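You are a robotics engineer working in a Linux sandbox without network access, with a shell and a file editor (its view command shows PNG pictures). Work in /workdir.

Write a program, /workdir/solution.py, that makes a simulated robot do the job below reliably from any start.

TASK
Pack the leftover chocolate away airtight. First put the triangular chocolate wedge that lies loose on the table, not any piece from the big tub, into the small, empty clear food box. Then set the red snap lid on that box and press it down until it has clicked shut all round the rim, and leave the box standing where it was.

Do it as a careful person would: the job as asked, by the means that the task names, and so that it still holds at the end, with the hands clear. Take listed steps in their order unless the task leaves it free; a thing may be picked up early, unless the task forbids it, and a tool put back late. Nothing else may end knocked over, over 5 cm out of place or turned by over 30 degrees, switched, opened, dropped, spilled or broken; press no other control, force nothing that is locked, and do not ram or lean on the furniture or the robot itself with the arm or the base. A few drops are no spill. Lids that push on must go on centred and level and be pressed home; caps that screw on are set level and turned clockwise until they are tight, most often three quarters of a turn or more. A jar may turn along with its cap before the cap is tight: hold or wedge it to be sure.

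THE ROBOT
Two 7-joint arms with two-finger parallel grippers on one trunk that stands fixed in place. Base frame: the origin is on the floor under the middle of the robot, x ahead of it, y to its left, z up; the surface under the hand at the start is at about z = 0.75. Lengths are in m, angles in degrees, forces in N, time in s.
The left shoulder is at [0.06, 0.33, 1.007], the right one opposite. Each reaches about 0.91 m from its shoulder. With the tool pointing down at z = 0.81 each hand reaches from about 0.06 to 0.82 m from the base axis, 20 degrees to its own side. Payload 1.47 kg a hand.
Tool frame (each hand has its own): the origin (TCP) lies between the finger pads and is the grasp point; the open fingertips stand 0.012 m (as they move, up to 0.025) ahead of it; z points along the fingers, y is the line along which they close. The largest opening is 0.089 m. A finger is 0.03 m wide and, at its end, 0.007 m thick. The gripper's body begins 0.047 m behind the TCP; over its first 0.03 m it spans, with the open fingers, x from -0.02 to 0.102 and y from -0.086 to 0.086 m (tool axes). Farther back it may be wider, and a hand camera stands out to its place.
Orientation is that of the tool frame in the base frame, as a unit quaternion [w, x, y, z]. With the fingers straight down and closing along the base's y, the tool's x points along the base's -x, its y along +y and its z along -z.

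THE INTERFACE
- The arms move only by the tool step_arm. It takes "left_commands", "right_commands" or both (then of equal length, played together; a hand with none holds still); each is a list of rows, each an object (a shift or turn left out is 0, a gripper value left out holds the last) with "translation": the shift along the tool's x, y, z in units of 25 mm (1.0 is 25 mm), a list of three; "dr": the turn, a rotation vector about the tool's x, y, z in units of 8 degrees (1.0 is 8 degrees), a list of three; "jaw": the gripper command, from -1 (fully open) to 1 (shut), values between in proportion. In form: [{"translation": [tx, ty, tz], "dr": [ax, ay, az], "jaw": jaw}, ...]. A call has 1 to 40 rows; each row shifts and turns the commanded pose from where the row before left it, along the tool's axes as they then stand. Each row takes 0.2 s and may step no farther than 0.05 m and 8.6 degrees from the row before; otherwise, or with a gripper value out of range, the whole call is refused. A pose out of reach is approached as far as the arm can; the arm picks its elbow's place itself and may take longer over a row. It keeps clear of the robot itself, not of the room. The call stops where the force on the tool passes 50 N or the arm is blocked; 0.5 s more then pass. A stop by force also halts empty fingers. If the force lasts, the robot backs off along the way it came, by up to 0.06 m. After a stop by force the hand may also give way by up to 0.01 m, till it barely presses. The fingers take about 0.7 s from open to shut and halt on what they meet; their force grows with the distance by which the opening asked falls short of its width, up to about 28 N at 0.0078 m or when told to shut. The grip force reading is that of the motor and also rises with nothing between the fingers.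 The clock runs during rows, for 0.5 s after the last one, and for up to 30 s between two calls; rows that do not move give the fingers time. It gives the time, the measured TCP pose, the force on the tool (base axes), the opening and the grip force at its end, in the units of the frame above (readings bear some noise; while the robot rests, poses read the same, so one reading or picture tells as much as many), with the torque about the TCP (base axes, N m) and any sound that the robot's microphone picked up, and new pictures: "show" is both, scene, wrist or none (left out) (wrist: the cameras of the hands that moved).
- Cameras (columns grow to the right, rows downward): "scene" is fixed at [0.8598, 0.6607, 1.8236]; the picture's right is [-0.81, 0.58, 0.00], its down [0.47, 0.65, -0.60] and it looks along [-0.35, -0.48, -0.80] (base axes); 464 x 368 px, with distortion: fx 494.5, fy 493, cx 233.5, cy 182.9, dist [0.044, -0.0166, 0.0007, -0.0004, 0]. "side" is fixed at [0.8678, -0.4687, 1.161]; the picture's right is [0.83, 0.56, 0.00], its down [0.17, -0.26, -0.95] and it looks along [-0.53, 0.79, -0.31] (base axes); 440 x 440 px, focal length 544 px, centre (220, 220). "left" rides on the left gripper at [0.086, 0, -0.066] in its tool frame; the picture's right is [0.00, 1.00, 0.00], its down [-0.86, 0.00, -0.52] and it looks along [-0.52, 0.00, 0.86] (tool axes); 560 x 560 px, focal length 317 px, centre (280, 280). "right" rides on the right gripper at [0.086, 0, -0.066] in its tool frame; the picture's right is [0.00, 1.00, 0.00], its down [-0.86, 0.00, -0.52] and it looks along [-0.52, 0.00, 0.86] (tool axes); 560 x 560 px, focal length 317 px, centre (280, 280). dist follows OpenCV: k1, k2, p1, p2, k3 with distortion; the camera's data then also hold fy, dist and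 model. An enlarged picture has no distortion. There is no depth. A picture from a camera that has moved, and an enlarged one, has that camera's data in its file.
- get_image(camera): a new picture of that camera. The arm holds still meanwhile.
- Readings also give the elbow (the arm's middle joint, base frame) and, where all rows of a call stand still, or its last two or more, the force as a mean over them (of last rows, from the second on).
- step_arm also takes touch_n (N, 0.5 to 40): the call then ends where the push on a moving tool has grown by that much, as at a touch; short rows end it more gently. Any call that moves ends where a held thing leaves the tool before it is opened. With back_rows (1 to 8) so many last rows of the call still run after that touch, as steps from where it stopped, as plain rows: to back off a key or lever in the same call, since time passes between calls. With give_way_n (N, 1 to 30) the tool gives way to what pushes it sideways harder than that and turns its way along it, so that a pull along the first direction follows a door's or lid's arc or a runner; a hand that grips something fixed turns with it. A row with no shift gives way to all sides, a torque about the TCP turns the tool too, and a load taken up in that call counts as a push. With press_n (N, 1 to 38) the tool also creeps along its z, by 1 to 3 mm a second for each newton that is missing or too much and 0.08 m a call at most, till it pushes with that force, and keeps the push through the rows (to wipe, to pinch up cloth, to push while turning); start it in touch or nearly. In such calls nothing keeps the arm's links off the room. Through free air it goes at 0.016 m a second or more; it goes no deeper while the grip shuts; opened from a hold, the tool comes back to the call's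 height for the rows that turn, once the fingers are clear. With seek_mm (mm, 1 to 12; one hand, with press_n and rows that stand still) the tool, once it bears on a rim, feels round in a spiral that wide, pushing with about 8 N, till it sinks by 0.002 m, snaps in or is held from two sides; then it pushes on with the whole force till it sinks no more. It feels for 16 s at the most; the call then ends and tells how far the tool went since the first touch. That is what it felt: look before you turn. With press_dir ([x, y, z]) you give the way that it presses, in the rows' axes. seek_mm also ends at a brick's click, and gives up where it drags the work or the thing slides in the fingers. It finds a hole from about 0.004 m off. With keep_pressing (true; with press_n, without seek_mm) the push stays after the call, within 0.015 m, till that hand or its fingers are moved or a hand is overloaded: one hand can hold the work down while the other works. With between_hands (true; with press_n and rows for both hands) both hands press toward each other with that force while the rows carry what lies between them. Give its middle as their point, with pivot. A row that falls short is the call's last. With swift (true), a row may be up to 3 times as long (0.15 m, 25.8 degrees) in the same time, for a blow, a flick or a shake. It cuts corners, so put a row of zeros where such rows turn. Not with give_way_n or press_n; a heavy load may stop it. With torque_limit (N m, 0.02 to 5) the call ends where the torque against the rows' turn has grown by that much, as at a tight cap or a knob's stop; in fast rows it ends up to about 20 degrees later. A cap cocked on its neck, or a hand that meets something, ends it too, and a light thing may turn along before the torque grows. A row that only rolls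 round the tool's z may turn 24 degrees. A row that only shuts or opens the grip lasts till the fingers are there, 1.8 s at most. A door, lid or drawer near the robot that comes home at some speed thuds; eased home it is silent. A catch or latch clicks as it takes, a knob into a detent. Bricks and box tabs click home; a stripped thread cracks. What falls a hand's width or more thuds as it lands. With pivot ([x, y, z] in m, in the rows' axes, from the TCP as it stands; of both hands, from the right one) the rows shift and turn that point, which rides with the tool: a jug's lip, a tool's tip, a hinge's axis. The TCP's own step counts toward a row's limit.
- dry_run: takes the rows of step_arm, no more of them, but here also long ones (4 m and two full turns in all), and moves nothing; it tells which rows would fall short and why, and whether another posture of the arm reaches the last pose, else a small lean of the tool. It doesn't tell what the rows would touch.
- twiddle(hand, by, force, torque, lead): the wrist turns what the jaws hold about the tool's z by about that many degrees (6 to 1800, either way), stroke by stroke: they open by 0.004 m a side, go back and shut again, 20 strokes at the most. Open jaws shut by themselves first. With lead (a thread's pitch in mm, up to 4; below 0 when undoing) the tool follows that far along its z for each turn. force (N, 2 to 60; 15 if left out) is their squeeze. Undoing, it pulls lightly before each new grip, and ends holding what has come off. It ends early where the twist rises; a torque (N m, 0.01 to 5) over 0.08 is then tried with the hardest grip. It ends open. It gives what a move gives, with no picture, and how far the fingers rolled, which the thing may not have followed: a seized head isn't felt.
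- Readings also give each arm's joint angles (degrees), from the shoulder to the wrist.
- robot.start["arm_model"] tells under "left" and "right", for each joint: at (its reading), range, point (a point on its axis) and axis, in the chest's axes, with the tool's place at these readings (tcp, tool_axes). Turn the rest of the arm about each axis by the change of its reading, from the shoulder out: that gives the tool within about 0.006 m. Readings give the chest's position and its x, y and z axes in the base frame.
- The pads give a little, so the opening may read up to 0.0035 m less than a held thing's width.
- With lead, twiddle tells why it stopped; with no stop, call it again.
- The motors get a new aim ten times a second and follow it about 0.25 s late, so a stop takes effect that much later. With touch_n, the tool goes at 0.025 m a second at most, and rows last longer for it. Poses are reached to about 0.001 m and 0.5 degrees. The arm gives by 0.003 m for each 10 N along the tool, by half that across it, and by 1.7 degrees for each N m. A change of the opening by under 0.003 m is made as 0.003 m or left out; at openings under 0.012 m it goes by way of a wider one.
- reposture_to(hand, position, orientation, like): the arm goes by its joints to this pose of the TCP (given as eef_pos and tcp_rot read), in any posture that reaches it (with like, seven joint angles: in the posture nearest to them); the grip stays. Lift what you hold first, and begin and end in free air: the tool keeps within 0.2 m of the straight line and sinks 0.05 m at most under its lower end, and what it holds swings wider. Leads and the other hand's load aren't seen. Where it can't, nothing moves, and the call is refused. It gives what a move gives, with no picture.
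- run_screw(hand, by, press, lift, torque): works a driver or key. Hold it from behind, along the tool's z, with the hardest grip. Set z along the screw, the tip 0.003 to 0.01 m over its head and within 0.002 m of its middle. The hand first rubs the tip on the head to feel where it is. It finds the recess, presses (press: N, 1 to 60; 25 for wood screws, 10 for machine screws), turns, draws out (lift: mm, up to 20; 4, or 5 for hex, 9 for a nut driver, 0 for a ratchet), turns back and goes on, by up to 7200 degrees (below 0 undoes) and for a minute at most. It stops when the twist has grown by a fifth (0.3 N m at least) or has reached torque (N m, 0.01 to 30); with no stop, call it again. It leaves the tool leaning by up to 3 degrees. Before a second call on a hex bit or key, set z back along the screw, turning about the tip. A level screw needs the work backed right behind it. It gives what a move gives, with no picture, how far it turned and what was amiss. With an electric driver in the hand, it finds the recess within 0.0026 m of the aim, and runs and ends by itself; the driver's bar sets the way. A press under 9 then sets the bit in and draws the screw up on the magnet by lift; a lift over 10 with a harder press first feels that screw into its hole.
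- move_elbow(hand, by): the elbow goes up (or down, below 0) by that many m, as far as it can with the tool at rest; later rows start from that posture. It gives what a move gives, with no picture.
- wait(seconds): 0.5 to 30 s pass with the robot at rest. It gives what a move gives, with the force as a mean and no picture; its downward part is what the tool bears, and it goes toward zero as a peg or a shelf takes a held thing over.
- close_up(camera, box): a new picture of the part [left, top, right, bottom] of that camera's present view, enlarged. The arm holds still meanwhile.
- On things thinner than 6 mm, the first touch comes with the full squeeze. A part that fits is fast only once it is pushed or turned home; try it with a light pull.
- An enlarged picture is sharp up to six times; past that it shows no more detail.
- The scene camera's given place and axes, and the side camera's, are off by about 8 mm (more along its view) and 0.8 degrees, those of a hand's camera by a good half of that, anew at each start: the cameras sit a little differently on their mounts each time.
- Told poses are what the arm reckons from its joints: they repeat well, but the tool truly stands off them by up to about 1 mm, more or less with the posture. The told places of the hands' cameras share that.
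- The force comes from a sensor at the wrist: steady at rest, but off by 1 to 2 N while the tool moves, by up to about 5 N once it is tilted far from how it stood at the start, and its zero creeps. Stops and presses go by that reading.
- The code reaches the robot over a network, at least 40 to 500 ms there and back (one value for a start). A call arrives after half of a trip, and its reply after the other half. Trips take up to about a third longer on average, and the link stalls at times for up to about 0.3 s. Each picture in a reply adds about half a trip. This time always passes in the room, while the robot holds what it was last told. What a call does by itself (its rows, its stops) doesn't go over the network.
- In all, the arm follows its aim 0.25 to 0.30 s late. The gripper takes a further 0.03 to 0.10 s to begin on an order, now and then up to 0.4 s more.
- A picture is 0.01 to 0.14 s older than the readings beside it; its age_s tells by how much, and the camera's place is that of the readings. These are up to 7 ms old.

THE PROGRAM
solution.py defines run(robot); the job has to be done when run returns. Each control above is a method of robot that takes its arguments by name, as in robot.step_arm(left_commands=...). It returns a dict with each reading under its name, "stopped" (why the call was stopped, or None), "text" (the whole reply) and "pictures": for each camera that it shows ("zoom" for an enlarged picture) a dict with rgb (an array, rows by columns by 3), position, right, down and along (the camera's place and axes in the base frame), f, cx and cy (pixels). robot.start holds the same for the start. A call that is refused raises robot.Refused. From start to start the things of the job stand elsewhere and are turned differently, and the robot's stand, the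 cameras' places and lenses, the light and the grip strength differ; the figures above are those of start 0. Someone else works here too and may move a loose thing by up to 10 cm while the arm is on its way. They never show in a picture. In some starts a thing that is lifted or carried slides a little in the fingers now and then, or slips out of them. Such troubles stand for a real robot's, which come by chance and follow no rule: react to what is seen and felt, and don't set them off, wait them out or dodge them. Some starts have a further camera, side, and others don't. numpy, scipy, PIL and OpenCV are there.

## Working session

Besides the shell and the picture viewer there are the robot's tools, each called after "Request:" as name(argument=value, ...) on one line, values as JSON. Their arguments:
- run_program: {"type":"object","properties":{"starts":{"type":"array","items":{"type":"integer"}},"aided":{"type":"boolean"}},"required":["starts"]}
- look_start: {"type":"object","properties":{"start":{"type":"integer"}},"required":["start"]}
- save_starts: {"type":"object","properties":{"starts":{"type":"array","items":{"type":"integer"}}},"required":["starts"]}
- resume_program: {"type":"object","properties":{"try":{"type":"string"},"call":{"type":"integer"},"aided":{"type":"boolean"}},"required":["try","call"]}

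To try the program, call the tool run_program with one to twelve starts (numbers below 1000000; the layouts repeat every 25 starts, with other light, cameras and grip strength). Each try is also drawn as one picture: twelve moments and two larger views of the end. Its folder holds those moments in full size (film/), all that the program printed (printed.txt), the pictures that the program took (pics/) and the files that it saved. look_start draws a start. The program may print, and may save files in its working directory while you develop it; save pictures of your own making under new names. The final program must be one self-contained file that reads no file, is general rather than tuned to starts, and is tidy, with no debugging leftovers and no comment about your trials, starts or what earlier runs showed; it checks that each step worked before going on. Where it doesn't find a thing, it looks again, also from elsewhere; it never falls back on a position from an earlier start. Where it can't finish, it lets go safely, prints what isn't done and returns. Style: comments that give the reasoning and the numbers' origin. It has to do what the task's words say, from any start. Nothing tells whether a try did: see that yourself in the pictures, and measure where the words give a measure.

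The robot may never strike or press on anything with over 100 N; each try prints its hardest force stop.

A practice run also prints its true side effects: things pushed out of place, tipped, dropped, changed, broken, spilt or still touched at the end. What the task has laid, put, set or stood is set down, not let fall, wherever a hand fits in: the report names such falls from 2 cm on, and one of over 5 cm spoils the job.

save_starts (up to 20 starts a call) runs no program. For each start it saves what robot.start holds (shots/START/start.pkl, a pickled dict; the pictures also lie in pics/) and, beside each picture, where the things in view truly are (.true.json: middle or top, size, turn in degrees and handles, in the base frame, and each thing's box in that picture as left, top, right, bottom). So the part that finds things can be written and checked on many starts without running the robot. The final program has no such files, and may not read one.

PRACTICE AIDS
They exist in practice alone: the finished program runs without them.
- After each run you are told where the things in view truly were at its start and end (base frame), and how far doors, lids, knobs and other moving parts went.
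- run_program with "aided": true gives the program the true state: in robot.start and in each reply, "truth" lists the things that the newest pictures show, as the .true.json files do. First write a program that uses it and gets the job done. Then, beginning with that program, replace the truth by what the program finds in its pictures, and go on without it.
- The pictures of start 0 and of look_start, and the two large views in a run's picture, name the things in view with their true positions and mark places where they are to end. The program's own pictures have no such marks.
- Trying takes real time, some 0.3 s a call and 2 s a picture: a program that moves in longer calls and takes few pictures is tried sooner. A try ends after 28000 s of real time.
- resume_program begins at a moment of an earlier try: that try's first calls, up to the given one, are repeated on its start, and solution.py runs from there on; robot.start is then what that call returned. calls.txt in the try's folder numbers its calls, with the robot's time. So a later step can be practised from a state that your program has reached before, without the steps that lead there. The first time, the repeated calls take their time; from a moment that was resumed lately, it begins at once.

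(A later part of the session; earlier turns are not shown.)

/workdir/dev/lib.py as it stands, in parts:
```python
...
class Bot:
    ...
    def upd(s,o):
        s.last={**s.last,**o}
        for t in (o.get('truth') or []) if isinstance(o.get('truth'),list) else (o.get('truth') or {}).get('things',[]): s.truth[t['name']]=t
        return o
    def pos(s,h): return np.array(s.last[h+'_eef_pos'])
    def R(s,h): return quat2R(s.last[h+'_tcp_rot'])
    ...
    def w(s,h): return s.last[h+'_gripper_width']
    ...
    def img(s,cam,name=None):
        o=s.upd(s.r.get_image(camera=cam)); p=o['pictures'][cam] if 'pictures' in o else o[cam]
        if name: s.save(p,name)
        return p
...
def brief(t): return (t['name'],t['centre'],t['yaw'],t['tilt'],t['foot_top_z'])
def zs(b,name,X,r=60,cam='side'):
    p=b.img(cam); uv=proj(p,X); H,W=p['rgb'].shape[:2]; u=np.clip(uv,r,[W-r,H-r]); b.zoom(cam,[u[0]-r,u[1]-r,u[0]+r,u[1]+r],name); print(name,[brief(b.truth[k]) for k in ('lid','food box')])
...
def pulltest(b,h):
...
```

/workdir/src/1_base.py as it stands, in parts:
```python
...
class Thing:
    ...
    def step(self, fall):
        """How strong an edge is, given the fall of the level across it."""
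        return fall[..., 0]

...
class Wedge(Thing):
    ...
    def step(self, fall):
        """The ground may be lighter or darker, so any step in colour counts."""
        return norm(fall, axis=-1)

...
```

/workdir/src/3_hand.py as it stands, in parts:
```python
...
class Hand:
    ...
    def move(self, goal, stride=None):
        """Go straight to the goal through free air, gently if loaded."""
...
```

```bash
cd /workdir && sed -n 79,106p runs/030_start9/log.txt | cut -c1-200; echo; for s in 0 1 5 8 4; do echo == $s; grep -n -E "heard|press t|feel True|locate lid seen" runs/030_start$s/log.txt | tail -n +3 | head -14 | cut -c1-170; done; ls runs/030_start9 | grep -v -E "^o|^v"
```

```text
     mv 6 d [-0.2 -0.5 -4.8] off [-1.4 -0.   1.7] [ 0.19 -0.2  -0.04] STOP at [0.5685 0.1595 0.8407] w 0.0122 t 146.4
     mv 2 d [ 0.2 -0.2 -0.2] off [ 0.4 -0.3  1.1] [-0.19 -0.09  0.28]  at [0.5687 0.1593 0.8405] w 0.0122 t 147.6
  feel False t=147.6 z 0.8405 short 1.1 F [0.1, -0.2, 1.2] w 0.0122
 v18 look_past lid seen 0.54 sup 0.92 col 0.97 at [0.6121 0.1601 0.7916] yaw 91.2 tilt 0.3 err [ 1.   0.2 -1.1] -0.8 truetilt 0 
let_go t=147.6 right
     mv 2 d [-0.1  0.1  0. ] off [ 0.3 -0.2  0.4] [-0.11 -0.17  0.28]  at [0.5686 0.1594 0.8405] w 0.0122 t 149.1
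     mv 2 d [-0.4  0.3 -0.3] off [-0.1  0.1  0.1] [-0.11 -0.17  0.28]  at [0.5682 0.1597 0.8402] w 0.024 t 150.5
   heard t=152.2 snap
     mv 5 d [-0.4 -0.6  9.9] off [-0.6 -0.4  0. ] [-0.11 -0.17  0.28]  at [0.5678 0.1591 0.8501] w 0.024 t 152.2
     mv 4 d [ 0.2 -0.4 29.9] off [-0.4 -0.8  0. ] [-0.03 -0.25  0.28]  at [0.568  0.1587 0.88  ] w 0.024 t 153.8
     mv 11 d [  4.3 -34.  123.9] off [-0.5 -0.9 -0.3] [-0.    0.07  0.29]  at [0.5723 0.1247 1.0039] w 0.024 t 156.8
 v19 locate lid NONE
 v19 locate lid seen 0.92 sup 1.00 col 1.00 at [0.6146 0.1602 0.793 ] yaw 91.5 tilt 0.5 err [1.5 0.1 0.3] -0.5 truetilt 0
press t=156.8 right 0 18
     mv 20 d [-223.4 -623.4   46.1] off [ 1.6 -0.7 -0. ] [-0.    0.07 -0.05]  at [ 0.3489 -0.4987  1.05  ] w 0.024 t 162.2
     mv 2 d [-0.1  0.1  0. ] off [-0.1  1.  -1.6] [-0.22  0.01 -0.11]  at [0.3504 0.5003 1.0513] w 0.0 t 164.0
     mv 15 d [ 264.1 -340.3 -171.5] off [-0.7 -0.3 -0.6] [-0.33  0.03 -0.31]  at [0.6145 0.16   0.8798] w 0.0 t 167.8
     mv 2 d [ 0.2  0.7 -3.9] off [-0.5  0.3 -0.3] [-0.22  0.01 -0.18]  at [0.6147 0.1607 0.8759] w 0.0 t 168.9
  feel False t=168.9 z 0.8759 short 0.3 F [-0.6, 0.3, 0.1] w 0.0
 v20 confirm lid seen 0.87 sup 1.00 col 1.00 at [0.6133 0.1599 0.7921] yaw 91.6 tilt 1.0 err [ 0.  -0.1 -0.6] -0.4 truetilt 0 
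     mv 8 d [ -0.3  -0.6 -29.8] off [-0.6  0.1 -0.7] [-0.1  -0.   -0.16]  at [0.6144 0.1601 0.8461] w 0.0 t 171.7
  feel False t=171.7 z 0.8461 short -0.5 F [-0.4, 0.1, 0.1] w 0.0
     mv 11 d [ 0.2 -0.3 -6.7] off [-0.5 -0.2  3.1] [-0.1  -0.   -0.14] STOP at [0.6146 0.1598 0.8394] w 0.0 t 174.3
     mv 4 d [-0.7  0.   0.2] off [-0.6 -0.3  4. ] [0.   0.   0.02] STOP at [0.6139 0.1598 0.8396] w 0.0 t 175.7
  feel True t=175.7 z 0.8396 short 4.0 F [-0.6, -0.2, 0.6] w 0.0
     mv 8 d [ 2.2 -0.6 -0.5] off [ 2.2 -0.6 -0.5] [ 0.06 -0.36  0.  ]  at [0.6161 0.1592 0.8391] w 0.0 t 178.1
     mv 5 d [-1.5  0.1 12.5] off [ -1.3   0.1 -12.5] [0.08 0.57 0.  ]  at [0.6146 0.1593 0.8516] w 0.0 t 179.8
press t=179.8 left 0.045 14

== 0
47: v11 locate lid seen 1.00 sup 1.00 col 1.00 at [ 0.5994 -0.0232  0.7505] yaw 90.2 tilt 0.1 err [-0.7 -0.2  0.8] 0.2 truetilt 0
57:  feel True t=106.4 z 0.7972 short 2.2 F [0.1, 0.7, 1.1] w 0.0283
75:  feel True t=132.6 z 0.8400 short 1.7 F [0.7, 0.4, 1.0] w 0.012
84: v16 locate lid seen 0.93 sup 1.00 col 1.00 at [0.5187 0.1428 0.7927] yaw 10.0 tilt 0.7 err [-0.4 -0.   0. ] -0.0 truetilt 0
85:press t=141.2 left 0 18
95:  feel True t=152.6 z 0.8391 short 3.8 F [0.1, 0.4, 0.9] w 0.0
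96:   heard t=155.0 snap
99:press t=156.7 left 0.045 14
110:  feel True t=168.6 z 0.8376 short 2.7 F [0.3, 0.7, 0.6] w 0.0
113:press t=172.7 left -0.045 14
124:  feel True t=184.4 z 0.8378 short 5.0 F [0.3, 0.4, 0.6] w 0.0
130: v20 locate lid seen 0.88 sup 1.00 col 1.00 at [0.5224 0.1409 0.7915] yaw -169.9 tilt 1.2 err [ 0.3 -0.7  0.8] 0.1 truetilt 0
== 1
46: v11 locate lid seen 1.00 sup 1.00 col 1.00 at [ 0.5999 -0.1042  0.7512] yaw 89.9 tilt 0.5 err [ 0.  -0.3  1.5] -0.1 truetilt 0
56:  feel True t=115.7 z 0.7982 short 2.7 F [0.2, 0.0, 0.4] w 0.0284
74:  feel True t=144.9 z 0.8404 short 1.7 F [-0.1, 0.3, 0.7] w 0.012
83: v16 locate lid seen 0.93 sup 1.00 col 1.00 at [0.5944 0.2353 0.7929] yaw 159.0 tilt 2.1 err [-0.3 -0.2  0.2] 0.0 truetilt 0
84:press t=154.3 left 0 18
94:  feel True t=167.5 z 0.8397 short 4.2 F [0.1, 0.3, 1.0] w 0.0
95:   heard t=170.1 snap
98:press t=172.0 left 0.045 14
109:  feel True t=185.6 z 0.8384 short 4.0 F [0.5, 0.4, 0.5] w 0.0
112:press t=190.1 left -0.045 14
123:  feel True t=203.9 z 0.8384 short 5.1 F [0.2, 0.0, 0.6] w 0.0
129: v20 locate lid seen 0.89 sup 1.00 col 1.00 at [0.5979 0.2345 0.7916] yaw 159.1 tilt 2.6 err [0.2 0.2 0.9] 0.1 truetilt 0
== 5
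47: v11 locate lid seen 1.00 sup 1.00 col 1.00 at [ 0.6007 -0.0367  0.7504] yaw 90.0 tilt 0.5 err [0.6 0.2 0.7] 0.0 truetilt 0
57:  feel True t=95.8 z 0.7980 short 3.1 F [-0.2, 0.4, 0.7] w 0.0281
75:  feel True t=120.5 z 0.8405 short 1.6 F [-0.1, 0.3, -0.2] w 0.012
84: v16 locate lid seen 0.94 sup 1.00 col 1.00 at [0.5164 0.1543 0.7923] yaw 29.0 tilt 1.2 err [ 0.2  0.6 -0.4] -0.0 truetilt 0
85:press t=128.7 left 0 18
95:  feel True t=138.7 z 0.8397 short 4.8 F [0.0, 0.2, 0.1] w 0.0
96:   heard t=140.9 snap
99:press t=142.6 left 0.045 14
110:  feel True t=153.5 z 0.8385 short 4.0 F [0.3, 0.3, 0.5] w 0.0
113:press t=157.3 left -0.045 14
124:  feel True t=168.1 z 0.8385 short 5.5 F [0.0, 0.2, -0.2] w 0.0
130: v20 locate lid seen 0.96 sup 1.00 col 1.00 at [0.5197 0.1525 0.7912] yaw 28.6 tilt 0.9 err [ 0.6 -0.2  0.5] -0.4 truetilt 0
== 8
46: v11 locate lid seen 1.00 sup 1.00 col 1.00 at [ 0.6502 -0.0982  0.7514] yaw 89.6 tilt 0.6 err [ 0.1 -0.3  1.7] -0.4 truetilt 0
58:  feel True t=107.3 z 0.7982 short 2.1 F [0.5, -0.5, 1.1] w 0.0279
77:  feel True t=135.2 z 0.8409 short 2.0 F [0.4, -0.4, 1.1] w 0.012
86: v16 locate lid seen 1.00 sup 0.99 col 1.00 at [0.7347 0.2515 0.7929] yaw 97.5 tilt 0.9 err [1.  0.6 0.2] -0.5 truetilt 0
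87:press t=145.0 left 0 18
97:  feel True t=157.0 z 0.8397 short 4.2 F [0.3, -0.6, 1.1] w 0.0
98:   heard t=159.4 snap
101:press t=161.1 left 0.045 14
112:  feel True t=173.2 z 0.8384 short 3.5 F [0.1, -0.3, 0.7] w 0.0
115:press t=177.2 left -0.045 14
126:  feel True t=189.0 z 0.8383 short 4.8 F [-0.1, -0.5, 0.9] w 0.0
132: v20 locate lid seen 1.00 sup 0.99 col 1.00 at [0.7366 0.2512 0.7919] yaw 97.3 tilt 0.8 err [0.9 0.3 1.2] -0.7 truetilt 0
== 4
46: v11 locate lid seen 1.00 sup 1.00 col 1.00 at [ 0.6006 -0.0866  0.7511] yaw 89.9 tilt 0.3 err [ 0.5 -0.6  1.4] -0.1 truetilt 0
56:  feel True t=96.1 z 0.7986 short 3.0 F [-0.8, 0.2, 0.7] w 0.0281
64: v14 locate lid seen 1.00 sup 1.00 col 1.00 at [ 0.5894 -0.058   0.7506] yaw 93.4 tilt 0.2 err [ 0.3 -1.   0.9] -0.6 truetilt 0
74:  feel True t=122.0 z 0.7983 short 2.9 F [-0.4, 0.5, 0.8] w 0.0281
99:   heard t=152.7 snap
104: v19 locate lid seen 1.00 sup 1.00 col 1.00 at [0.522  0.1926 0.7927] yaw 98.0 tilt 0.1 err [ 1.1 -0.4  0. ] -0.0 truetilt 0
105:press t=157.3 left 0 18
115:  feel True t=167.8 z 0.8398 short 4.5 F [-0.1, 0.4, 0.6] w 0.0
118:press t=171.7 left 0.045 14
129:  feel True t=182.1 z 0.8400 short 5.7 F [-0.1, 0.6, 1.2] w 0.0
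132:press t=186.0 left -0.045 14
143:  feel True t=196.6 z 0.8397 short 5.6 F [-0.4, 0.1, 0.3] w 0.0
149: v23 locate lid seen 1.00 sup 1.00 col 1.00 at [0.525  0.1912 0.7929] yaw 97.8 tilt 0.3 err [ 0.1 -0.7  0.2] -0.2 truetilt 0
150:press t=203.6 left 0 18
calls.txt
film
film.png
log.txt
pics
printed.txt
solution.py
```

```bash
cd /workdir && cat runs/030_start9/printed.txt | cut -c1-200 | head -20; sed -n 55,80p runs/030_start9/calls.txt | cut -c1-220; cat dev/mk.sh; sed -n 1,147p dev/lib.py
```

```text
Not done.
end t=1046.3 pictures 87
55 128.4 s step_arm
56 133.8 s step_arm
57 134.0 s get_image
58 135.8 s step_arm
59 138.7 s step_arm
60 140.7 s step_arm
61 142.1 s step_arm
62 144.3 s step_arm
63 146.4 s step_arm
64 147.6 s step_arm
65 147.8 s get_image
66 149.1 s step_arm
67 150.5 s step_arm
68 152.2 s step_arm
69 153.8 s step_arm
70 156.8 s step_arm
71 157.0 s get_image
72 162.2 s step_arm
73 164.0 s step_arm
74 167.8 s step_arm
75 168.9 s step_arm
76 169.1 s get_image
77 171.7 s step_arm
78 174.3 s step_arm
79 175.7 s step_arm
80 178.1 s step_arm
#!/bin/bash
cd /workdir; cat dev/lib.py "$@" > solution.py
import numpy as np, cv2, pickle, json
from scipy.spatial.transform import Rotation as Rot

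def quat2R(q): return Rot.from_quat([q[1],q[2],q[3],q[0]]).as_matrix()
def R2quat(R):
    x,y,z,w=Rot.from_matrix(R).as_quat(); return [float(w),float(x),float(y),float(z)]
def Rz(a): return Rot.from_euler('z',a,degrees=True).as_matrix()
def Rx(a): return Rot.from_euler('x',a,degrees=True).as_matrix()
def Ry(a): return Rot.from_euler('y',a,degrees=True).as_matrix()
DOWN=np.diag([-1.,1,-1])
def down(yaw): return Rz(yaw)@DOWN
class Bot:
    def __init__(s,robot):
        s.r=robot; s.last=robot.start; s.n=0; s.truth={}
        s.upd(robot.start)
        if "arm_model" in robot.start: s.arm={h:Arm(robot.start,h) for h in ("left","right")}
    def upd(s,o):
        s.last={**s.last,**o}
        for t in (o.get('truth') or []) if isinstance(o.get('truth'),list) else (o.get('truth') or {}).get('things',[]): s.truth[t['name']]=t
        return o
    def pos(s,h): return np.array(s.last[h+'_eef_pos'])
    def R(s,h): return quat2R(s.last[h+'_tcp_rot'])
    def F(s,h): return np.array(s.last[h+'_wrist_force'])
    def w(s,h): return s.last[h+'_gripper_width']
    def rows(s,h,p,R,step=0.04,turn=8,jaw=None,n=None,p0=None,R0=None):
        p0=s.pos(h) if p0 is None else p0; R0=s.R(h) if R0 is None else R0
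        p=np.array(p,float); R=R0 if R is None else R
        rv=Rot.from_matrix(R0.T@R).as_rotvec()
        n=n or max(1,int(np.ceil(np.linalg.norm(p-p0)/step)),int(np.ceil(np.degrees(np.linalg.norm(rv))/turn)))
        out=[];Rk=R0
        for k in range(n):
            row={'translation':(Rk.T@(p-p0)/n/0.025).tolist(),'dr':(np.degrees(rv)/n/8).tolist()}
            if jaw is not None: row['jaw']=float(jaw)
            out.append(row); Rk=Rk@Rot.from_rotvec(rv/n).as_matrix()
        return out
    def step(s,h,rows,**k):
        return s.upd(s.r.step_arm(**{h+'_commands':rows},**k))
    def move(s,h,p,R=None,step=0.04,turn=8,jaw=None,hold=0,**k):
        rows=s.rows(h,p,R,step,turn,jaw)+[{}]*hold
        rows=[r if r else {'translation':[0,0,0]} for r in rows]
        while len(rows)>40:
            o=s.step(h,rows[:40],**k); rows=rows[40:]
            if o['stopped']: return o
        return s.step(h,rows,**k)
    def grip(s,h,w):
        j=float(np.clip(1-2*w/0.089,-1,1))
        return s.step(h,[{'jaw':j}])
    def img(s,cam,name=None):
        o=s.upd(s.r.get_image(camera=cam)); p=o['pictures'][cam] if 'pictures' in o else o[cam]
        if name: s.save(p,name)
        return p
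    def zoom(s,cam,box,name=None):
        o=s.upd(s.r.close_up(camera=cam,box=[int(b) for b in box])); p=o['pictures']['zoom']
        if name: s.save(p,name)
        return p
    def save(s,p,name):
        cv2.imwrite(name+'.png',p['rgb'][...,::-1])
        pickle.dump({**p,'truth':dict(s.truth),'last':{k:v for k,v in s.last.items() if k.startswith(('left_','right_'))}},open(name+'.pkl','wb'))
    def say(s,h,tag=''):
        l=s.last
        print(tag,'t',l['t'],h,np.round(s.pos(h),4),np.round(Rot.from_matrix(s.R(h)@DOWN).as_rotvec(degrees=True),1),'F',l[h+'_wrist_force'],'T',l[h+'_torque'],'w',s.w(h),l[h+'_gripper_force'],'stop',(l['stopped'] or '')[:70])
def proj(p,X):
    d=np.asarray(X,float)-p['position']
    z=d@p['along']
    return np.stack([p['cx']+p['f']*(d@p['right'])/z,p['cy']+p.get('fy',p['f'])*(d@p['down'])/z],-1)

class Arm:
    def __init__(s,start,h):
        m=start['arm_model'][h]; s.h=h
        A=np.array(start['chest axes']).T; c=np.array(start['chest position'])
        s.q0=np.radians(m['at']); s.lim=np.radians(m['range'])
        s.pt=np.array(m['point'])@A.T+c; s.ax=np.array(m['axis'])@A.T
        s.ax/=np.linalg.norm(s.ax,axis=1)[:,None]
        s.tcp=A@np.array(m['tcp'])+c; s.Rt=Rot.from_matrix(A@np.array(m['tool_axes']).T).as_matrix()
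        s.K=[np.array([[0,-a[2],a[1]],[a[2],0,-a[0]],[-a[1],a[0],0]]) for a in s.ax]
    def fk(s,q):
        R=np.eye(3);t=np.zeros(3);P=[];Ax=[]
        for K,a,p,d in zip(s.K,s.ax,s.pt,q-s.q0):
            P.append(R@p+t);Ax.append(R@a)
            r=np.eye(3)+np.sin(d)*K+(1-np.cos(d))*K@K
            t=t+R@(p-r@p);R=R@r
        return R@s.tcp+t,R@s.Rt,np.array(P),np.array(Ax)
    def seed(s,p,R):
        d=np.array(p)-0.25*R[:,2]-s.pt[0]; az=np.arctan2(d[1],d[0])
        best=None
        for j7 in np.radians(np.arange(-170,171,20)):
            q=np.array([az*np.sign(s.ax[0][2]),0.4,0,1.9,0,1.5,j7])
            e=np.trace(s.fk(q)[1].T@R)
            if best is None or e>best[0]: best=(e,q)
        return best[1]
    def ik(s,p,R,q=None,it=40):
        q=s.seed(p,R) if q is None else q.copy()
        for _ in range(it):
            x,Rx_,P,Ax=s.fk(q)
            e=np.r_[p-x,0.3*Rot.from_matrix(R@Rx_.T).as_rotvec()]
            J=np.r_[np.cross(Ax,x-P).T,0.3*Ax.T]
            J=np.r_[J,[[0,0,0.02,0,0,0,0]]]; e7=np.r_[e,-0.02*q[2]]
            dq=np.linalg.solve(J.T@J+1e-4*np.eye(7),J.T@e7)
            dq*=min(1,0.3/max(1e-9,np.abs(dq).max()))
            q=np.clip(q+dq,s.lim[:,0],s.lim[:,1])
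            if np.abs(dq).max()<1e-4: break
        return q,np.linalg.norm(e)
def tiplen(w): return float(np.interp(w,[0,0.015,0.03,0.05,0.07,0.089],[0.0245,0.0253,0.0252,0.023,0.0187,0.0123]))
def repo(b,h,p,R):
    q,e=b.arm[h].ik(np.array(p,float),R)
    print('repo',h,np.round(np.degrees(q)),round(e,4))
    return b.upd(b.r.reposture_to(hand=h,position=[float(x) for x in p],orientation=R2quat(R),like=np.degrees(q).tolist()))
def snd(o):
    for l in o['text'].split('\n'):
        if not l.startswith(('t:','left_','right_','chest','right joints','left joints','stopped in row')): print('   >',l[:200])
def brief(t): return (t['name'],t['centre'],t['yaw'],t['tilt'],t['foot_top_z'])
def zs(b,name,X,r=60,cam='side'):
    p=b.img(cam); uv=proj(p,X); H,W=p['rgb'].shape[:2]; u=np.clip(uv,r,[W-r,H-r]); b.zoom(cam,[u[0]-r,u[1]-r,u[0]+r,u[1]+r],name); print(name,[brief(b.truth[k]) for k in ('lid','food box')])
def up(b,h,z):
    for _ in range(3):
        p=b.pos(h)
        if abs(p[2]-z)<0.002: break
        snd(b.move(h,[p[0],p[1],z],b.R(h),step=0.01))
def presstest(b,h,R,pts,forces=(4,8,12,16,24)):
    for i,(dx,dy) in enumerate(pts):
        B=np.array(b.truth['food box']['centre']); byaw=b.truth['food box']['yaw']
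        c=np.array([B[0],B[1],0.86])+Rz(byaw)@[dx,dy,0]
        b.move(h,c,R); b.move(h,c-[0,0,0.008],R)
        o=b.move(h,c-[0,0,0.04],R,step=0.001,touch_n=2); snd(o); z=[b.pos(h)[2]]
        for f in forces:
            o=b.step(h,[{'translation':[0,0,0]}]*6,press_n=f); z.append(b.pos(h)[2])
            if 'heard' in o['text']: print('at',f,o.get('heard'))
        up(b,h,0.86); b.img(h)
        print((dx,dy),np.round(z,4),brief(b.truth['lid'])[1:],brief(b.truth['food box'])[1:4])
def pulltest(b,h):
    b.img(h); t=b.truth['lid']
    L=np.array(t['centre']); yaw=t['yaw']+90
    out=Rz(yaw)@np.array([-1.,0,0]); R=Rz(yaw)@down(-90); half=0.049
    g=np.array([L[0],L[1],L[2]+0.005+0.0252])+out*(half-0.007)
    b.move(h,g+[0,0,0.02],R,jaw=1-2*0.028/0.089)
    b.move(h,g+[0,0,0.006],R)
    b.move(h,g-[0,0,0.004],R,step=0.001,touch_n=2)
    snd(b.grip(h,0))
    snd(b.move(h,g+[0,0,0.007],R,step=0.002)); b.img(h); print('pull',b.F(h),brief(b.truth['lid'])[1:],brief(b.truth['food box'])[1:4])
    snd(b.move(h,g+[0,0,0.0005],R,step=0.002)); snd(b.grip(h,0.028)); up(b,h,0.86); b.grip(h,0); b.img(h)
    print('after',brief(b.truth['lid'])[1:],brief(b.truth['food box'])[1:4])
CAM=np.array([0.086,0,-0.066])
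def campose(X,dist,yaw,lean):
    """tool pose whose camera looks at X from dist, lean degrees off the vertical (31.2: tool upright)"""
    R=down(yaw)@Ry(31.2-lean)
    along=R@np.array([-0.518,0,0.855])
    return np.array(X)-dist*along-R@CAM,R
```

```bash
cd /workdir && sed -n 82,104p runs/030_start4/log.txt | cut -c1-200; echo; sed -n 66,84p runs/030_start5/log.txt | cut -c1-200;  sed -n 93,100p runs/030_start5/log.txt | cut -c1-200
```

```text
     mv 11 d [  0.6  -1.1 -19.5] off [-0.5  1.  -0.5] [-0.05 -0.16 -0.25]  at [0.469  0.1847 0.8542] w 0.012 t 137.2
  feel False t=137.2 z 0.8542 short 0.5 F [-0.1, 0.4, -0.3] w 0.012
     mv 6 d [-0.8  0.3 -7.2] off [-0.7  0.9 -1.2] [-0.13 -0.15  0.1 ]  at [0.4682 0.185  0.847 ] w 0.012 t 139.0
  feel False t=139.0 z 0.8470 short -0.7 F [-0.7, 0.1, 0.0] w 0.012
     mv 3 d [3.3 0.8 1.4] off [-0.8  1.1 -0.5] [-0.18 -0.14 -0.04]  at [0.4715 0.1858 0.8484] w 0.012 t 140.2
  feel False t=140.2 z 0.8484 short 0.7 F [-0.6, 0.3, 0.0] w 0.012
     mv 8 d [ 3.5  0.5 -1.5] off [-1.9  1.2 -0.2] [ 0.16 -1.66 -0.05] STOP at [0.475  0.1863 0.8469] w 0.012 t 142.4
     mv 2 d [ 1.1 -0.1  0.6] off [-0.1 -0.1  0.8] [-0.08  0.81 -0.01]  at [0.4761 0.1862 0.8475] w 0.012 t 143.5
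  feel False t=143.5 z 0.8475 short 0.8 F [-0.7, 0.1, 0.2] w 0.012
     mv 7 d [ 0.3  0.1 -6.7] off [0.4 0.  1.9] [0.07 0.83 0.05] STOP at [0.4764 0.1863 0.8408] w 0.012 t 145.8
     mv 2 d [-1.  -0.4  0. ] off [-0.4 -0.3  1.1] [ 0.16 -0.15 -0.01] STOP at [0.4754 0.1859 0.8408] w 0.012 t 147.4
     mv 2 d [ 0.5  0.2 -0.1] off [ 0.1 -0.1  1. ] [0.06 0.09 0.06]  at [0.4759 0.1861 0.8407] w 0.012 t 148.5
  feel False t=148.5 z 0.8407 short 1.0 F [-0.4, 0.3, 2.5] w 0.012
 v18 look_past lid seen 0.54 sup 0.92 col 1.00 at [0.5185 0.1915 0.7916] yaw 98.5 tilt 0.3 err [ 0.4 -0.5 -1.1] 0.5 truetilt 0 
let_go t=148.5 left
     mv 2 d [0.5 0.3 0.1] off [0.6 0.2 0.4] [0.06 0.09 0.06]  at [0.4764 0.1864 0.8408] w 0.012 t 149.8
     mv 2 d [-0.2 -0.1 -0.3] off [0.4 0.1 0.1] [0.06 0.09 0.06]  at [0.4762 0.1863 0.8405] w 0.0239 t 151.0
   heard t=152.7 snap
     mv 5 d [0.4 0.6 9.8] off [ 0.8  0.7 -0.1] [0.06 0.09 0.06]  at [0.4766 0.1869 0.8503] w 0.0239 t 152.7
     mv 4 d [ 0.1 -0.7 29.4] off [ 1.  -0.  -0.4] [0.06 0.09 0.06]  at [0.4767 0.1862 0.8797] w 0.0239 t 154.1
     mv 13 d [ -9.7  22.4 124.2] off [ 0.4  1.2 -0.8] [-0.08  0.01  0.11]  at [0.467  0.2086 1.0039] w 0.0239 t 157.3
 v19 locate lid NONE
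 v19 locate lid seen 1.00 sup 1.00 col 1.00 at [0.522  0.1926 0.7927] yaw 98.0 tilt 0.1 err [ 1.1 -0.4  0. ] -0.0 truetilt 0

  feel False t=111.9 z 0.8520 short -1.0 F [-0.3, -0.5, -0.2] w 0.012
     mv 5 d [-1.9  1.3 -4.1] off [-0.2  0.4  0.2] [-0.12 -0.49 -0.05]  at [0.5375 0.1102 0.8479] w 0.012 t 113.5
  feel False t=113.5 z 0.8479 short 0.9 F [-0.1, 0.0, -0.5] w 0.012
     mv 3 d [ 0.1  1.8 -1.9] off [ 0.4 -0.1 -0.7] [-0.24 -0.2  -0.13]  at [0.5376 0.112  0.846 ] w 0.012 t 114.8
  feel False t=114.8 z 0.8460 short -1.0 F [-0.3, -0.6, -0.5] w 0.012
     mv 8 d [-3.1  5.2 -0.4] off [ 0.1  0.6 -1.1] [-0.17 -0.18 -0.22]  at [0.5345 0.1172 0.8456] w 0.012 t 117.0
  feel False t=117.0 z 0.8456 short -0.3 F [0.5, 0.1, -0.4] w 0.012
     mv 6 d [ 1.  -0.7 -5.1] off [0.7 1.  0.5] [-0.1  -0.16  0.15] STOP at [0.5355 0.1165 0.8405] w 0.012 t 119.3
     mv 2 d [-0.1 -0.1  0. ] off [0.4 0.3 1.6] [ 0.07  0.02 -0.1 ] STOP at [0.5354 0.1164 0.8405] w 0.012 t 120.5
  feel True t=120.5 z 0.8405 short 1.6 F [-0.1, 0.3, -0.2] w 0.012
 v15 look_past lid seen 0.62 sup 0.99 col 0.99 at [0.5165 0.1545 0.7916] yaw -151.0 tilt 0.0 err [ 0.5  0.5 -1.1] 0.0 truetilt 0 
let_go t=120.5 left
     mv 2 d [-0.2 -0.2  1.1] off [-0.2 -0.2  0.4] [0. 0. 0.]  at [0.5352 0.1162 0.8416] w 0.012 t 121.6
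     mv 2 d [0.1 0.  0. ] off [-0.1 -0.2  0.4] [0. 0. 0.]  at [0.5353 0.1162 0.8416] w 0.024 t 122.8
     mv 5 d [-0.1  0.1  9.9] off [-0.2 -0.1  0.3] [ 0.03 -0.11 -0.  ]  at [0.5352 0.1163 0.8515] w 0.024 t 124.4
     mv 4 d [-0.3  0.3 28.4] off [-0.6  0.2  0.2] [0. 0. 0.]  at [0.5349 0.1166 0.8799] w 0.024 t 125.9
     mv 11 d [-68.9  56.2 125.1] off [-1.  -0.5 -0.1] [ 0.09 -0.12  0.28]  at [0.466  0.1728 1.005 ] w 0.024 t 128.7
 v16 locate lid NONE
 v16 locate lid seen 0.94 sup 1.00 col 1.00 at [0.5164 0.1543 0.7923] yaw 29.0 tilt 1.2 err [ 0.2  0.6 -0.4] -0.0 truetilt 0
     mv 11 d [ 0.2  0.  -5.9] off [-0.4 -0.7  4. ] [-0.36 -0.03 -0.1 ] STOP at [0.5161 0.1544 0.8397] w 0.0 t 137.6
     mv 5 d [0. 0. 0.] off [-0.1 -0.3  4.8] [ 0.    0.   -0.07] STOP at [0.5161 0.1544 0.8397] w 0.0 t 138.7
  feel True t=138.7 z 0.8397 short 4.8 F [0.0, 0.2, 0.1] w 0.0
   heard t=140.9 snap
     mv 8 d [ 1.7 -0.6 -1.8] off [ 1.7 -0.6 -1.8] [ 0.07 -0.25  0.  ]  at [0.5178 0.1538 0.8379] w 0.0 t 140.9
     mv 5 d [-1.9  0.8 15.3] off [-1.8  0.8 -9.7] [ 0.  0. -0.]  at [0.5159 0.1546 0.8532] w 0.0 t 142.6
press t=142.6 left 0.045 14
     mv 2 d [-0.1 -0.5  0.8] off [-1.9  0.3 -8.9] [ 0.  0. -0.]  at [0.5158 0.1541 0.854 ] w 0.0 t 143.6
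```

```bash
cd /workdir && cat > dev/e20.py <<'EOF'
def run(robot):
    b=Bot(robot); h='right'
    b.img(h); print([ (k,v) for k,v in b.truth.items() if k in('lid','food box')])
    zs(b,'z0',b.truth['lid']['centre'],50) if 0 else None
    pulltest(b,h)
EOF
dev/mk.sh dev/e20.py
```

```text
(no output)
```

Request:
resume_program(try="030_start9", call=69, aided=true)

```text
start 9: the program ran to its end; ended at 168 s after 13 calls; force stops 0; side effects: none; picture: runs/031_start9/film.png
truly, at the start (base frame, m): chocolate wedge middle [0.541, 0.339, 0.761], turned -146.0 degrees; food box middle [0.609, 0.161, 0.78], turned -89.0 degrees; lid middle [0.65, -0.159, 0.768], turned -90.0 degrees
truly, at the end (base frame, m): chocolate wedge middle [0.607, 0.17, 0.765], turned 167.0 degrees; food box middle [0.613, 0.161, 0.78], turned -88.0 degrees; lid middle [0.613, 0.161, 0.811], turned -88.0 degrees; chopping board middle [0.908, 0.275, 0.754], turned -93.0 degrees; cartridge lever middle [0.969, 0.187, 0.784], slid to 0.034 (shut 0.0, open 0.034); gas knob middle [0.969, 0.243, 0.798], turned to 0.0 degrees (shut 0.0, open 170.0); foil wrapper middle [0.968, 0.023, 0.751], its own corners [[0.919, 0.031, 0.751], [0.947, -0.022, 0.751], [1.017, 0.015, 0.75], [0.989, 0.068, 0.751]], 100% lying open; foil wrapper middle [0.971, 0.017, 0.751], its own corners [[0.921, 0.013, 0.751], [0.961, -0.032, 0.751], [1.021, 0.02, 0.751], [0.982, 0.066, 0.751]], 100% lying open; foil wrapper middle [0.974, 0.015, 0.751], its own corners [[0.924, 0.017, 0.751], [0.958, -0.032, 0.751], [1.024, 0.012, 0.751], [0.99, 0.062, 0.751]], 100% lying open
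truly, parts that move: cartridge lever slides from 0 (shut) to 34 (open) mm: 34 at the start, 34 to 34 on the way, 34 at the end; gas knob turns from 0 (shut) to 170 (open) degrees: 0 at the start, 0 to 0 on the way, 0 at the end; kitchen scale tare button slides from 0 (shut) to 2 (open) mm: -0 at the start, -0 to -0 on the way, -0 at the end
[('food box', {'name': 'food box', 'centre': [0.613, 0.16, 0.78], 'size': [0.162, 0.09, 0.061], 'yaw': -89.0, 'tilt': 0, 'foot_top_z': [0.75, 0.811]}), ('lid', {'name': 'lid', 'centre': [0.613, 0.16, 0.811], 'size': [0.17, 0.098, 0.017], 'yaw': -88.0, 'tilt': 0, 'foot_top_z': [0.802, 0.819]})]
pull [ 0.2 -0.2 -2.2] ([0.612, 0.16, 0.817], -88.0, 1, [0.808, 0.827]) ([0.612, 0.159, 0.787], -88.0, 1)
after ([0.613, 0.161, 0.811], -88.0, 0, [0.802, 0.819]) ([0.613, 0.161, 0.78], -88.0, 0)
```

```bash
cd /workdir && cat > dev/e20.py <<'EOF'
def run(robot):
    b=Bot(robot); h='right'
    def st(tag,o):
        b.img(h); print(tag,o.get('heard'),o['t'],b.pos(h),o[h+'_wrist_force'],o[h+'_torque'],b.w(h),brief(b.truth['lid'])[1:],brief(b.truth['food box'])[1:4])
    st('wait',b.upd(robot.wait(seconds=1)))
    st('open',b.step(h,[{'jaw':1-2*0.024/0.089},{'translation':[0,0,0]}]))
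    st('wait',b.upd(robot.wait(seconds=1)))
    st('wait',b.upd(robot.wait(seconds=3)))
    for i in range(4):
        st('up',b.move(h,b.pos(h)+[0,0,0.002],b.R(h),hold=1))
EOF
dev/mk.sh dev/e20.py
```

```text
(no output)
```

Request:
resume_program(try="030_start9", call=66, aided=true)

```text
start 9: the program ran to its end; ended at 165 s after 16 calls; force stops 0; side effects: none; picture: runs/032_start9/film.png
truly, at the start (base frame, m): chocolate wedge middle [0.541, 0.339, 0.761], turned -146.0 degrees; food box middle [0.609, 0.161, 0.78], turned -89.0 degrees; lid middle [0.65, -0.159, 0.768], turned -90.0 degrees
truly, at the end (base frame, m): chocolate wedge middle [0.609, 0.168, 0.765], turned 166.0 degrees; food box middle [0.614, 0.16, 0.78], turned -89.0 degrees; lid middle [0.614, 0.16, 0.811], turned -88.0 degrees; chopping board middle [0.908, 0.275, 0.754], turned -93.0 degrees; cartridge lever middle [0.969, 0.187, 0.784], slid to 0.034 (shut 0.0, open 0.034); gas knob middle [0.969, 0.243, 0.798], turned to 0.0 degrees (shut 0.0, open 170.0); foil wrapper middle [0.968, 0.023, 0.751], its own corners [[0.919, 0.031, 0.751], [0.947, -0.022, 0.751], [1.017, 0.015, 0.75], [0.989, 0.068, 0.751]], 100% lying open; foil wrapper middle [0.971, 0.017, 0.751], its own corners [[0.921, 0.013, 0.751], [0.961, -0.032, 0.751], [1.021, 0.02, 0.751], [0.982, 0.066, 0.751]], 100% lying open; foil wrapper middle [0.974, 0.015, 0.751], its own corners [[0.924, 0.017, 0.751], [0.958, -0.032, 0.751], [1.024, 0.012, 0.751], [0.99, 0.062, 0.751]], 100% lying open
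truly, parts that move: cartridge lever slides from 0 (shut) to 34 (open) mm: 34 at the start, 34 to 34 on the way, 34 at the end; gas knob turns from 0 (shut) to 170 (open) degrees: 0 at the start, 0 to 0 on the way, 0 at the end; kitchen scale tare button slides from 0 (shut) to 2 (open) mm: -0 at the start, -0 to -0 on the way, -0 at the end
wait None 150.8 [0.5686 0.1597 0.8405] [0.3, 0.1, 1.7] [0.02, 0.08, -0.01] 0.0122 ([0.61, 0.16, 0.811], -88.0, 0, [0.802, 0.819]) ([0.61, 0.16, 0.78], -89.0, 0)
open None 152.5 [0.5683 0.1599 0.8401] [-0.8, 0.9, 0.9] [-0.01, 0.06, 0.0] 0.024 ([0.614, 0.16, 0.811], -89.0, 0, [0.802, 0.819]) ([0.613, 0.16, 0.78], -89.0, 0)
wait None 154.5 [0.5684 0.1597 0.8401] [-0.9, 0.4, 1.0] [-0.04, 0.05, 0.0] 0.024 ([0.614, 0.16, 0.811], -88.0, 0, [0.802, 0.819]) ([0.614, 0.16, 0.78], -89.0, 0)
wait None 158.5 [0.5684 0.1597 0.8402] [-0.9, 0.4, 1.0] [-0.04, 0.05, -0.01] 0.024 ([0.614, 0.16, 0.811], -88.0, 0, [0.802, 0.819]) ([0.614, 0.16, 0.78], -89.0, 0)
up snap 160.0 [0.5684 0.1593 0.841 ] [0.4, 0.4, -0.7] [-0.06, 0.07, 0.0] 0.024 ([0.614, 0.16, 0.811], -88.0, 0, [0.802, 0.819]) ([0.614, 0.16, 0.78], -89.0, 0)
up None 161.5 [0.5682 0.1596 0.8434] [0.3, 0.1, -0.8] [-0.02, 0.05, -0.01] 0.024 ([0.614, 0.16, 0.811], -88.0, 0, [0.802, 0.819]) ([0.614, 0.16, 0.78], -89.0, 0)
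up None 163.0 [0.568  0.1595 0.8456] [0.3, 0.0, -0.9] [-0.01, 0.06, 0.0] 0.024 ([0.614, 0.16, 0.811], -88.0, 0, [0.802, 0.819]) ([0.614, 0.16, 0.78], -89.0, 0)
up None 164.5 [0.5681 0.1594 0.8478] [0.6, 0.3, -0.9] [-0.04, 0.1, 0.0] 0.024 ([0.614, 0.16, 0.811], -88.0, 0, [0.802, 0.819]) ([0.614, 0.16, 0.78], -89.0, 0)
```

```bash
cd /workdir && cat > dev/e20.py <<'EOF'
def run(robot):
    b=Bot(robot); h='right'
    def st(tag,o):
        b.img(h); print(tag,o.get('heard'),o['t'],b.pos(h),o[h+'_wrist_force'],b.w(h),brief(b.truth['lid'])[1:],brief(b.truth['food box'])[1:4])
    st('up',b.move(h,b.pos(h)+[0,0,0.002],b.R(h),hold=1))
    st('open',b.step(h,[{'jaw':1-2*0.024/0.089},{'translation':[0,0,0]}]))
    st('up',b.move(h,b.pos(h)+[0,0,0.005],b.R(h),hold=1))
    for f in (1.5,3,5):
        o=b.move(h,b.pos(h)-[0,0,0.012],b.R(h),step=0.001,touch_n=1)
        st(f'press {f}',b.step(h,[{'translation':[0,0,0]}]*10,press_n=f))
        st('up',b.move(h,b.pos(h)+[0,0,0.007],b.R(h),hold=1))
    b.move(h,[0.35,-0.3,1.0],b.R(h)); b.img(h)
EOF
dev/mk.sh dev/e20.py
```

```text
(no output)
```

Request:
resume_program(try="030_start9", call=66, aided=true)

```text
start 9: the program ran to its end; ended at 178 s after 23 calls; force stops 0; side effects: none; picture: runs/033_start9/film.png
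truly, at the start (base frame, m): chocolate wedge middle [0.541, 0.339, 0.761], turned -146.0 degrees; food box middle [0.609, 0.161, 0.78], turned -89.0 degrees; lid middle [0.65, -0.159, 0.768], turned -90.0 degrees
truly, at the end (base frame, m): chocolate wedge middle [0.606, 0.168, 0.765], turned 166.0 degrees; food box middle [0.61, 0.159, 0.78], turned -89.0 degrees
up None 150.3 [0.5683 0.1596 0.8411] [0.6, 0.1, -1.2] 0.0122 ([0.61, 0.16, 0.811], -88.0, 0, [0.803, 0.82]) ([0.61, 0.16, 0.78], -89.0, 0)
open None 152.0 [0.5684 0.1595 0.8418] [0.5, 0.1, -0.8] 0.024 ([0.61, 0.16, 0.811], -88.0, 0, [0.802, 0.819]) ([0.61, 0.16, 0.78], -89.0, 0)
up None 153.4 [0.568  0.1593 0.8468] [0.2, 0.0, -1.1] 0.024 ([0.61, 0.16, 0.811], -88.0, 0, [0.802, 0.819]) ([0.61, 0.16, 0.78], -89.0, 0)
press 1.5 None 159.1 [0.5685 0.1591 0.8401] [0.4, -0.5, 1.7] 0.024 ([0.61, 0.159, 0.811], -88.0, 0, [0.802, 0.819]) ([0.61, 0.16, 0.78], -89.0, 0)
up snap 160.6 [0.5682 0.1598 0.8462] [0.1, -0.1, -0.6] 0.024 ([0.61, 0.159, 0.811], -88.0, 0, [0.802, 0.819]) ([0.61, 0.16, 0.78], -89.0, 0)
press 3 None 166.2 [0.5687 0.1595 0.8403] [-0.4, 0.4, 3.1] 0.024 ([0.61, 0.159, 0.811], -88.0, 0, [0.802, 0.819]) ([0.61, 0.16, 0.78], -89.0, 0)
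up None 167.7 [0.5684 0.1597 0.8446] [0.1, 0.0, -1.0] 0.024 ([0.61, 0.159, 0.811], -88.0, 0, [0.802, 0.819]) ([0.61, 0.16, 0.78], -89.0, 0)
press 5 None 172.7 [0.5696 0.1594 0.8398] [0.2, 0.2, 4.6] 0.0243 ([0.61, 0.159, 0.811], -88.0, 0, [0.802, 0.819]) ([0.61, 0.16, 0.78], -89.0, 0)
up None 174.2 [0.5688 0.1595 0.8412] [0.5, 0.0, -0.9] 0.024 ([0.61, 0.159, 0.811], -88.0, 0, [0.802, 0.819]) ([0.611, 0.16, 0.78], -89.0, 0)
```

```bash
cd /workdir && grep -v "^     mv" runs/030_start3/log.txt | sed -n 22,60p | cut -c1-190; echo; grep -v "^     mv" runs/030_start6/log.txt | sed -n 10,75p | cut -c1-190
```

```text
 v11 locate box seen 1.00 sup 0.93 col 1.00 at [ 0.702  -0.0545  0.75  ] yaw 98.6 tilt 0.0 err [-5.   1.5  0.5] 0.6 truetilt 0
 v12 calibrate box seen 1.00 sup 0.90 col 1.00 at [ 0.7053 -0.0551  0.75  ] yaw 98.5 tilt 0.0 err [-1.7  0.9  0.5] 0.5 truetilt 0 mount [ 0.8 -1.1 -4. ] [ 0.37 -0.01  0.11]
 v13 calibrate box seen 1.00 sup 0.90 col 1.00 at [ 0.705  -0.0549  0.75  ] yaw 98.4 tilt 0.0 err [-2.   1.1  0.5] 0.4 truetilt 0 mount [ 0.6 -0.8 -4. ] [ 0.35 -0.01  0.21]
 v14 locate lid seen 1.00 sup 1.00 col 1.00 at [ 0.5421 -0.1989  0.751 ] yaw 90.2 tilt 0.4 err [-1.9  1.   1.3] 0.2 truetilt 0
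  feel False t=116.5 z 0.8444 short -0.0 F [0.1, 0.0, 0.1] w 0.0275
 v15 confirm lid seen 0.89 sup 0.92 col 0.99 at [ 0.5425 -0.1986  0.7498] yaw 90.1 tilt 0.7 err [-1.6  1.6  0.1] 0.1 truetilt 0 
  feel False t=119.3 z 0.8052 short 0.0 F [-0.1, -0.3, -0.1] w 0.0275
  feel True t=123.2 z 0.7978 short 2.6 F [0.2, -0.2, 0.6] w 0.0275
 v16 confirm lid seen 0.75 sup 0.94 col 0.99 at [ 0.5426 -0.1983  0.7494] yaw 90.2 tilt 0.4 err [-1.5  1.8 -0.3] 0.2 truetilt 0 
  SETBACK t=133.5 after v16 the lid slipped out of the fingers
take t=134.6 right lid
  SETBACK t=134.6 after v16 no hand can bring the lid to the box
take t=134.6 right lid
 v17 locate box NONE
 v17 locate lid NONE
 v17 locate lid NONE
 v17 locate lid NONE
 v17 locate lid NONE
 v18 locate box NONE
 v18 locate lid NONE
 v18 locate lid NONE
 v18 locate lid NONE
 v18 locate lid NONE
 v19 locate box seen 1.00 sup 0.69 col 0.71 at [ 0.7045 -0.0541  0.75  ] yaw 98.4 tilt 0.0 err [-2.5  1.9  0.5] 0.4 truetilt 0
 v19 locate lid NONE
 v19 locate lid NONE
 v19 locate lid NONE
 v19 locate lid NONE
 v20 locate lid NONE
 v20 locate lid NONE
 v20 locate lid NONE
 v20 locate lid NONE
 v21 locate lid NONE
 v21 locate lid NONE
 v21 locate lid NONE
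 v21 locate lid NONE
 v22 locate lid NONE
 v22 locate lid NONE
 v22 locate lid NONE

  feel False t=47.6 z 0.8214 short 1.1 F [0.3, -0.4, -0.2] w 0.0781
 v7 confirm wedge seen 1.00 sup 1.00 col 0.96 at [0.6717 0.2434 0.75  ] yaw 172.1 tilt 0.0 err [-0.9  0.5  0.3] 0.1 truetilt 0 
  feel False t=53.5 z 0.7760 short 0.7 F [0.0, -0.2, 0.1] w 0.0781
 v8 confirm wedge seen 1.00 sup 0.97 col 0.98 at [0.6717 0.2431 0.75  ] yaw 172.3 tilt 0.0 err [-0.9  0.1  0.3] 0.3 truetilt 0 
 v9 look_past wedge seen 0.64 sup 0.98 col 0.98 at [0.542  0.0878 0.8251] yaw -124.2 tilt 0.7 err [-0.6 -0.8 -0.5] 0.8 truetilt 0 
 v9 aim box seen 0.65 sup 0.88 col 1.00 at [0.5524 0.0867 0.75  ] yaw 171.2 tilt 0.0 err [-0.6 -0.3  0.5] 0.2 truetilt 0 
  feel True t=75.8 z 0.7803 short 3.8 F [0.2, -0.1, 0.2] w 0.0573
let_go t=75.8 left
 v10 locate box seen 1.00 sup 0.99 col 1.00 at [0.5524 0.0879 0.75  ] yaw -8.9 tilt 0.0 err [-0.6  0.9  0.5] 0.1 truetilt 0
 v10 locate wedge seen 1.00 sup 1.00 col 0.85 at [0.5422 0.0885 0.754 ] yaw -124.3 tilt 0.0 err [-0.4  0.7  0.3] 0.7 truetilt 0
take t=87.1 left lid
 v11 locate box seen 1.00 sup 0.92 col 1.00 at [0.5509 0.0886 0.75  ] yaw -9.3 tilt 0.0 err [-2.1  1.6  0.5] -0.3 truetilt 0
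 v12 calibrate box seen 1.00 sup 0.92 col 1.00 at [0.5537 0.0867 0.75  ] yaw -9.3 tilt 0.0 err [ 0.7 -0.3  0.5] -0.3 truetilt 0 mount [3.7 0.4 3. ] [ 0.3  -0.38 -0.17]
 v13 calibrate box seen 1.00 sup 0.92 col 1.00 at [0.5537 0.0865 0.75  ] yaw -9.1 tilt 0.0 err [ 0.7 -0.5  0.5] -0.1 truetilt 0 mount [ 4.5 -0.3  2.9] [ 0.14 -0.47 -0.42]
 v14 locate lid seen 1.00 sup 1.00 col 1.00 at [ 0.5502 -0.174   0.7515] yaw 89.9 tilt 0.8 err [ 0.1 -0.2  1.8] -0.1 truetilt 0
  feel False t=119.0 z 0.8444 short -0.6 F [0.3, 0.1, -0.1] w 0.0276
 v15 confirm lid seen 0.89 sup 0.98 col 1.00 at [ 0.5501 -0.1743  0.7502] yaw 89.8 tilt 0.3 err [-0.  -0.4  0.5] -0.2 truetilt 0 
  feel False t=122.1 z 0.8058 short 0.4 F [0.3, 0.0, 0.1] w 0.0276
  feel True t=126.1 z 0.7980 short 2.6 F [0.0, -0.3, 0.1] w 0.0276
 v16 confirm lid seen 0.71 sup 0.99 col 0.97 at [ 0.55   -0.1749  0.7495] yaw 89.8 tilt 0.2 err [-0.  -0.9 -0.2] -0.2 truetilt 0 
  SETBACK t=134.1 after v16 the lid slipped out of the fingers
take t=135.3 right lid
 v17 locate lid seen 1.00 sup 1.00 col 1.00 at [ 0.5563 -0.1322  0.7515] yaw 100.4 tilt 1.2 err [ 0.5 -0.5  1.8] -0.6 truetilt 0
  feel False t=148.1 z 0.8453 short -0.1 F [0.0, 0.1, -0.2] w 0.0279
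 v18 confirm lid seen 0.89 sup 0.97 col 1.00 at [ 0.5563 -0.1328  0.75  ] yaw 100.3 tilt 0.4 err [ 0.2 -0.8  0.3] -0.7 truetilt 0 
  feel False t=151.4 z 0.8060 short 0.8 F [-0.2, -0.1, -0.3] w 0.0279
  feel True t=155.2 z 0.7978 short 2.6 F [-0.2, 0.0, 0.0] w 0.0279
 v19 confirm lid seen 0.72 sup 0.97 col 0.99 at [ 0.5563 -0.1326  0.7494] yaw 100.3 tilt 0.3 err [ 0.2 -0.6 -0.3] -0.7 truetilt 0 
 v20 look_past lid seen 0.53 sup 0.91 col 0.88 at [0.5615 0.1414 0.8236] yaw 171.1 tilt 0.0 err [ 0.5 -0.6 -1.1] 0.1 truetilt 0 
 v20 aim box seen 0.48 sup 0.96 col 1.00 at [0.5537 0.0862 0.75  ] yaw -9.2 tilt 0.0 err [ 0.7 -0.8  0.5] -0.2 truetilt 0 
  SETBACK t=170.5 after v20 the lid slipped out of the fingers
take t=171.8 right lid
  SETBACK t=171.8 after v20 no hand can bring the lid to the box
take t=171.8 right lid
 v21 locate box NONE
 v21 locate lid seen 1.00 sup 0.65 col 1.00 at [0.539  0.0575 0.7468] yaw 174.1 tilt 12.7 err [-17.2 -34.6 -50.3] 3.1 truetilt 10
 v21 locate lid seen 1.00 sup 0.65 col 1.00 at [0.539  0.0575 0.7468] yaw 174.1 tilt 12.7 err [-17.2 -34.6 -50.3] 3.1 truetilt 10
 v22 locate box NONE
 v23 locate box NONE
 v24 locate box NONE
 v25 locate box NONE
 v26 locate box NONE
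 v27 locate box NONE
 v28 locate box NONE
  SETBACK t=223.4 after v28 the box is nowhere to be seen
take t=223.4 right lid
 v29 locate box NONE
 v30 locate box NONE
 v31 locate box NONE
 v32 locate box NONE
 v33 locate box NONE
 v34 locate box NONE
 v35 locate box NONE
 v36 locate box NONE
  SETBACK t=275.8 after v36 the box is nowhere to be seen
take t=275.8 right lid
 v37 locate box NONE
 v38 locate box NONE
 v39 locate box NONE
 v40 locate box NONE
 v41 locate box NONE
 v42 locate box NONE
 v43 locate box NONE
 v44 locate box NONE
  SETBACK t=327.1 after v44 the box is nowhere to be seen
take t=327.1 right lid
```

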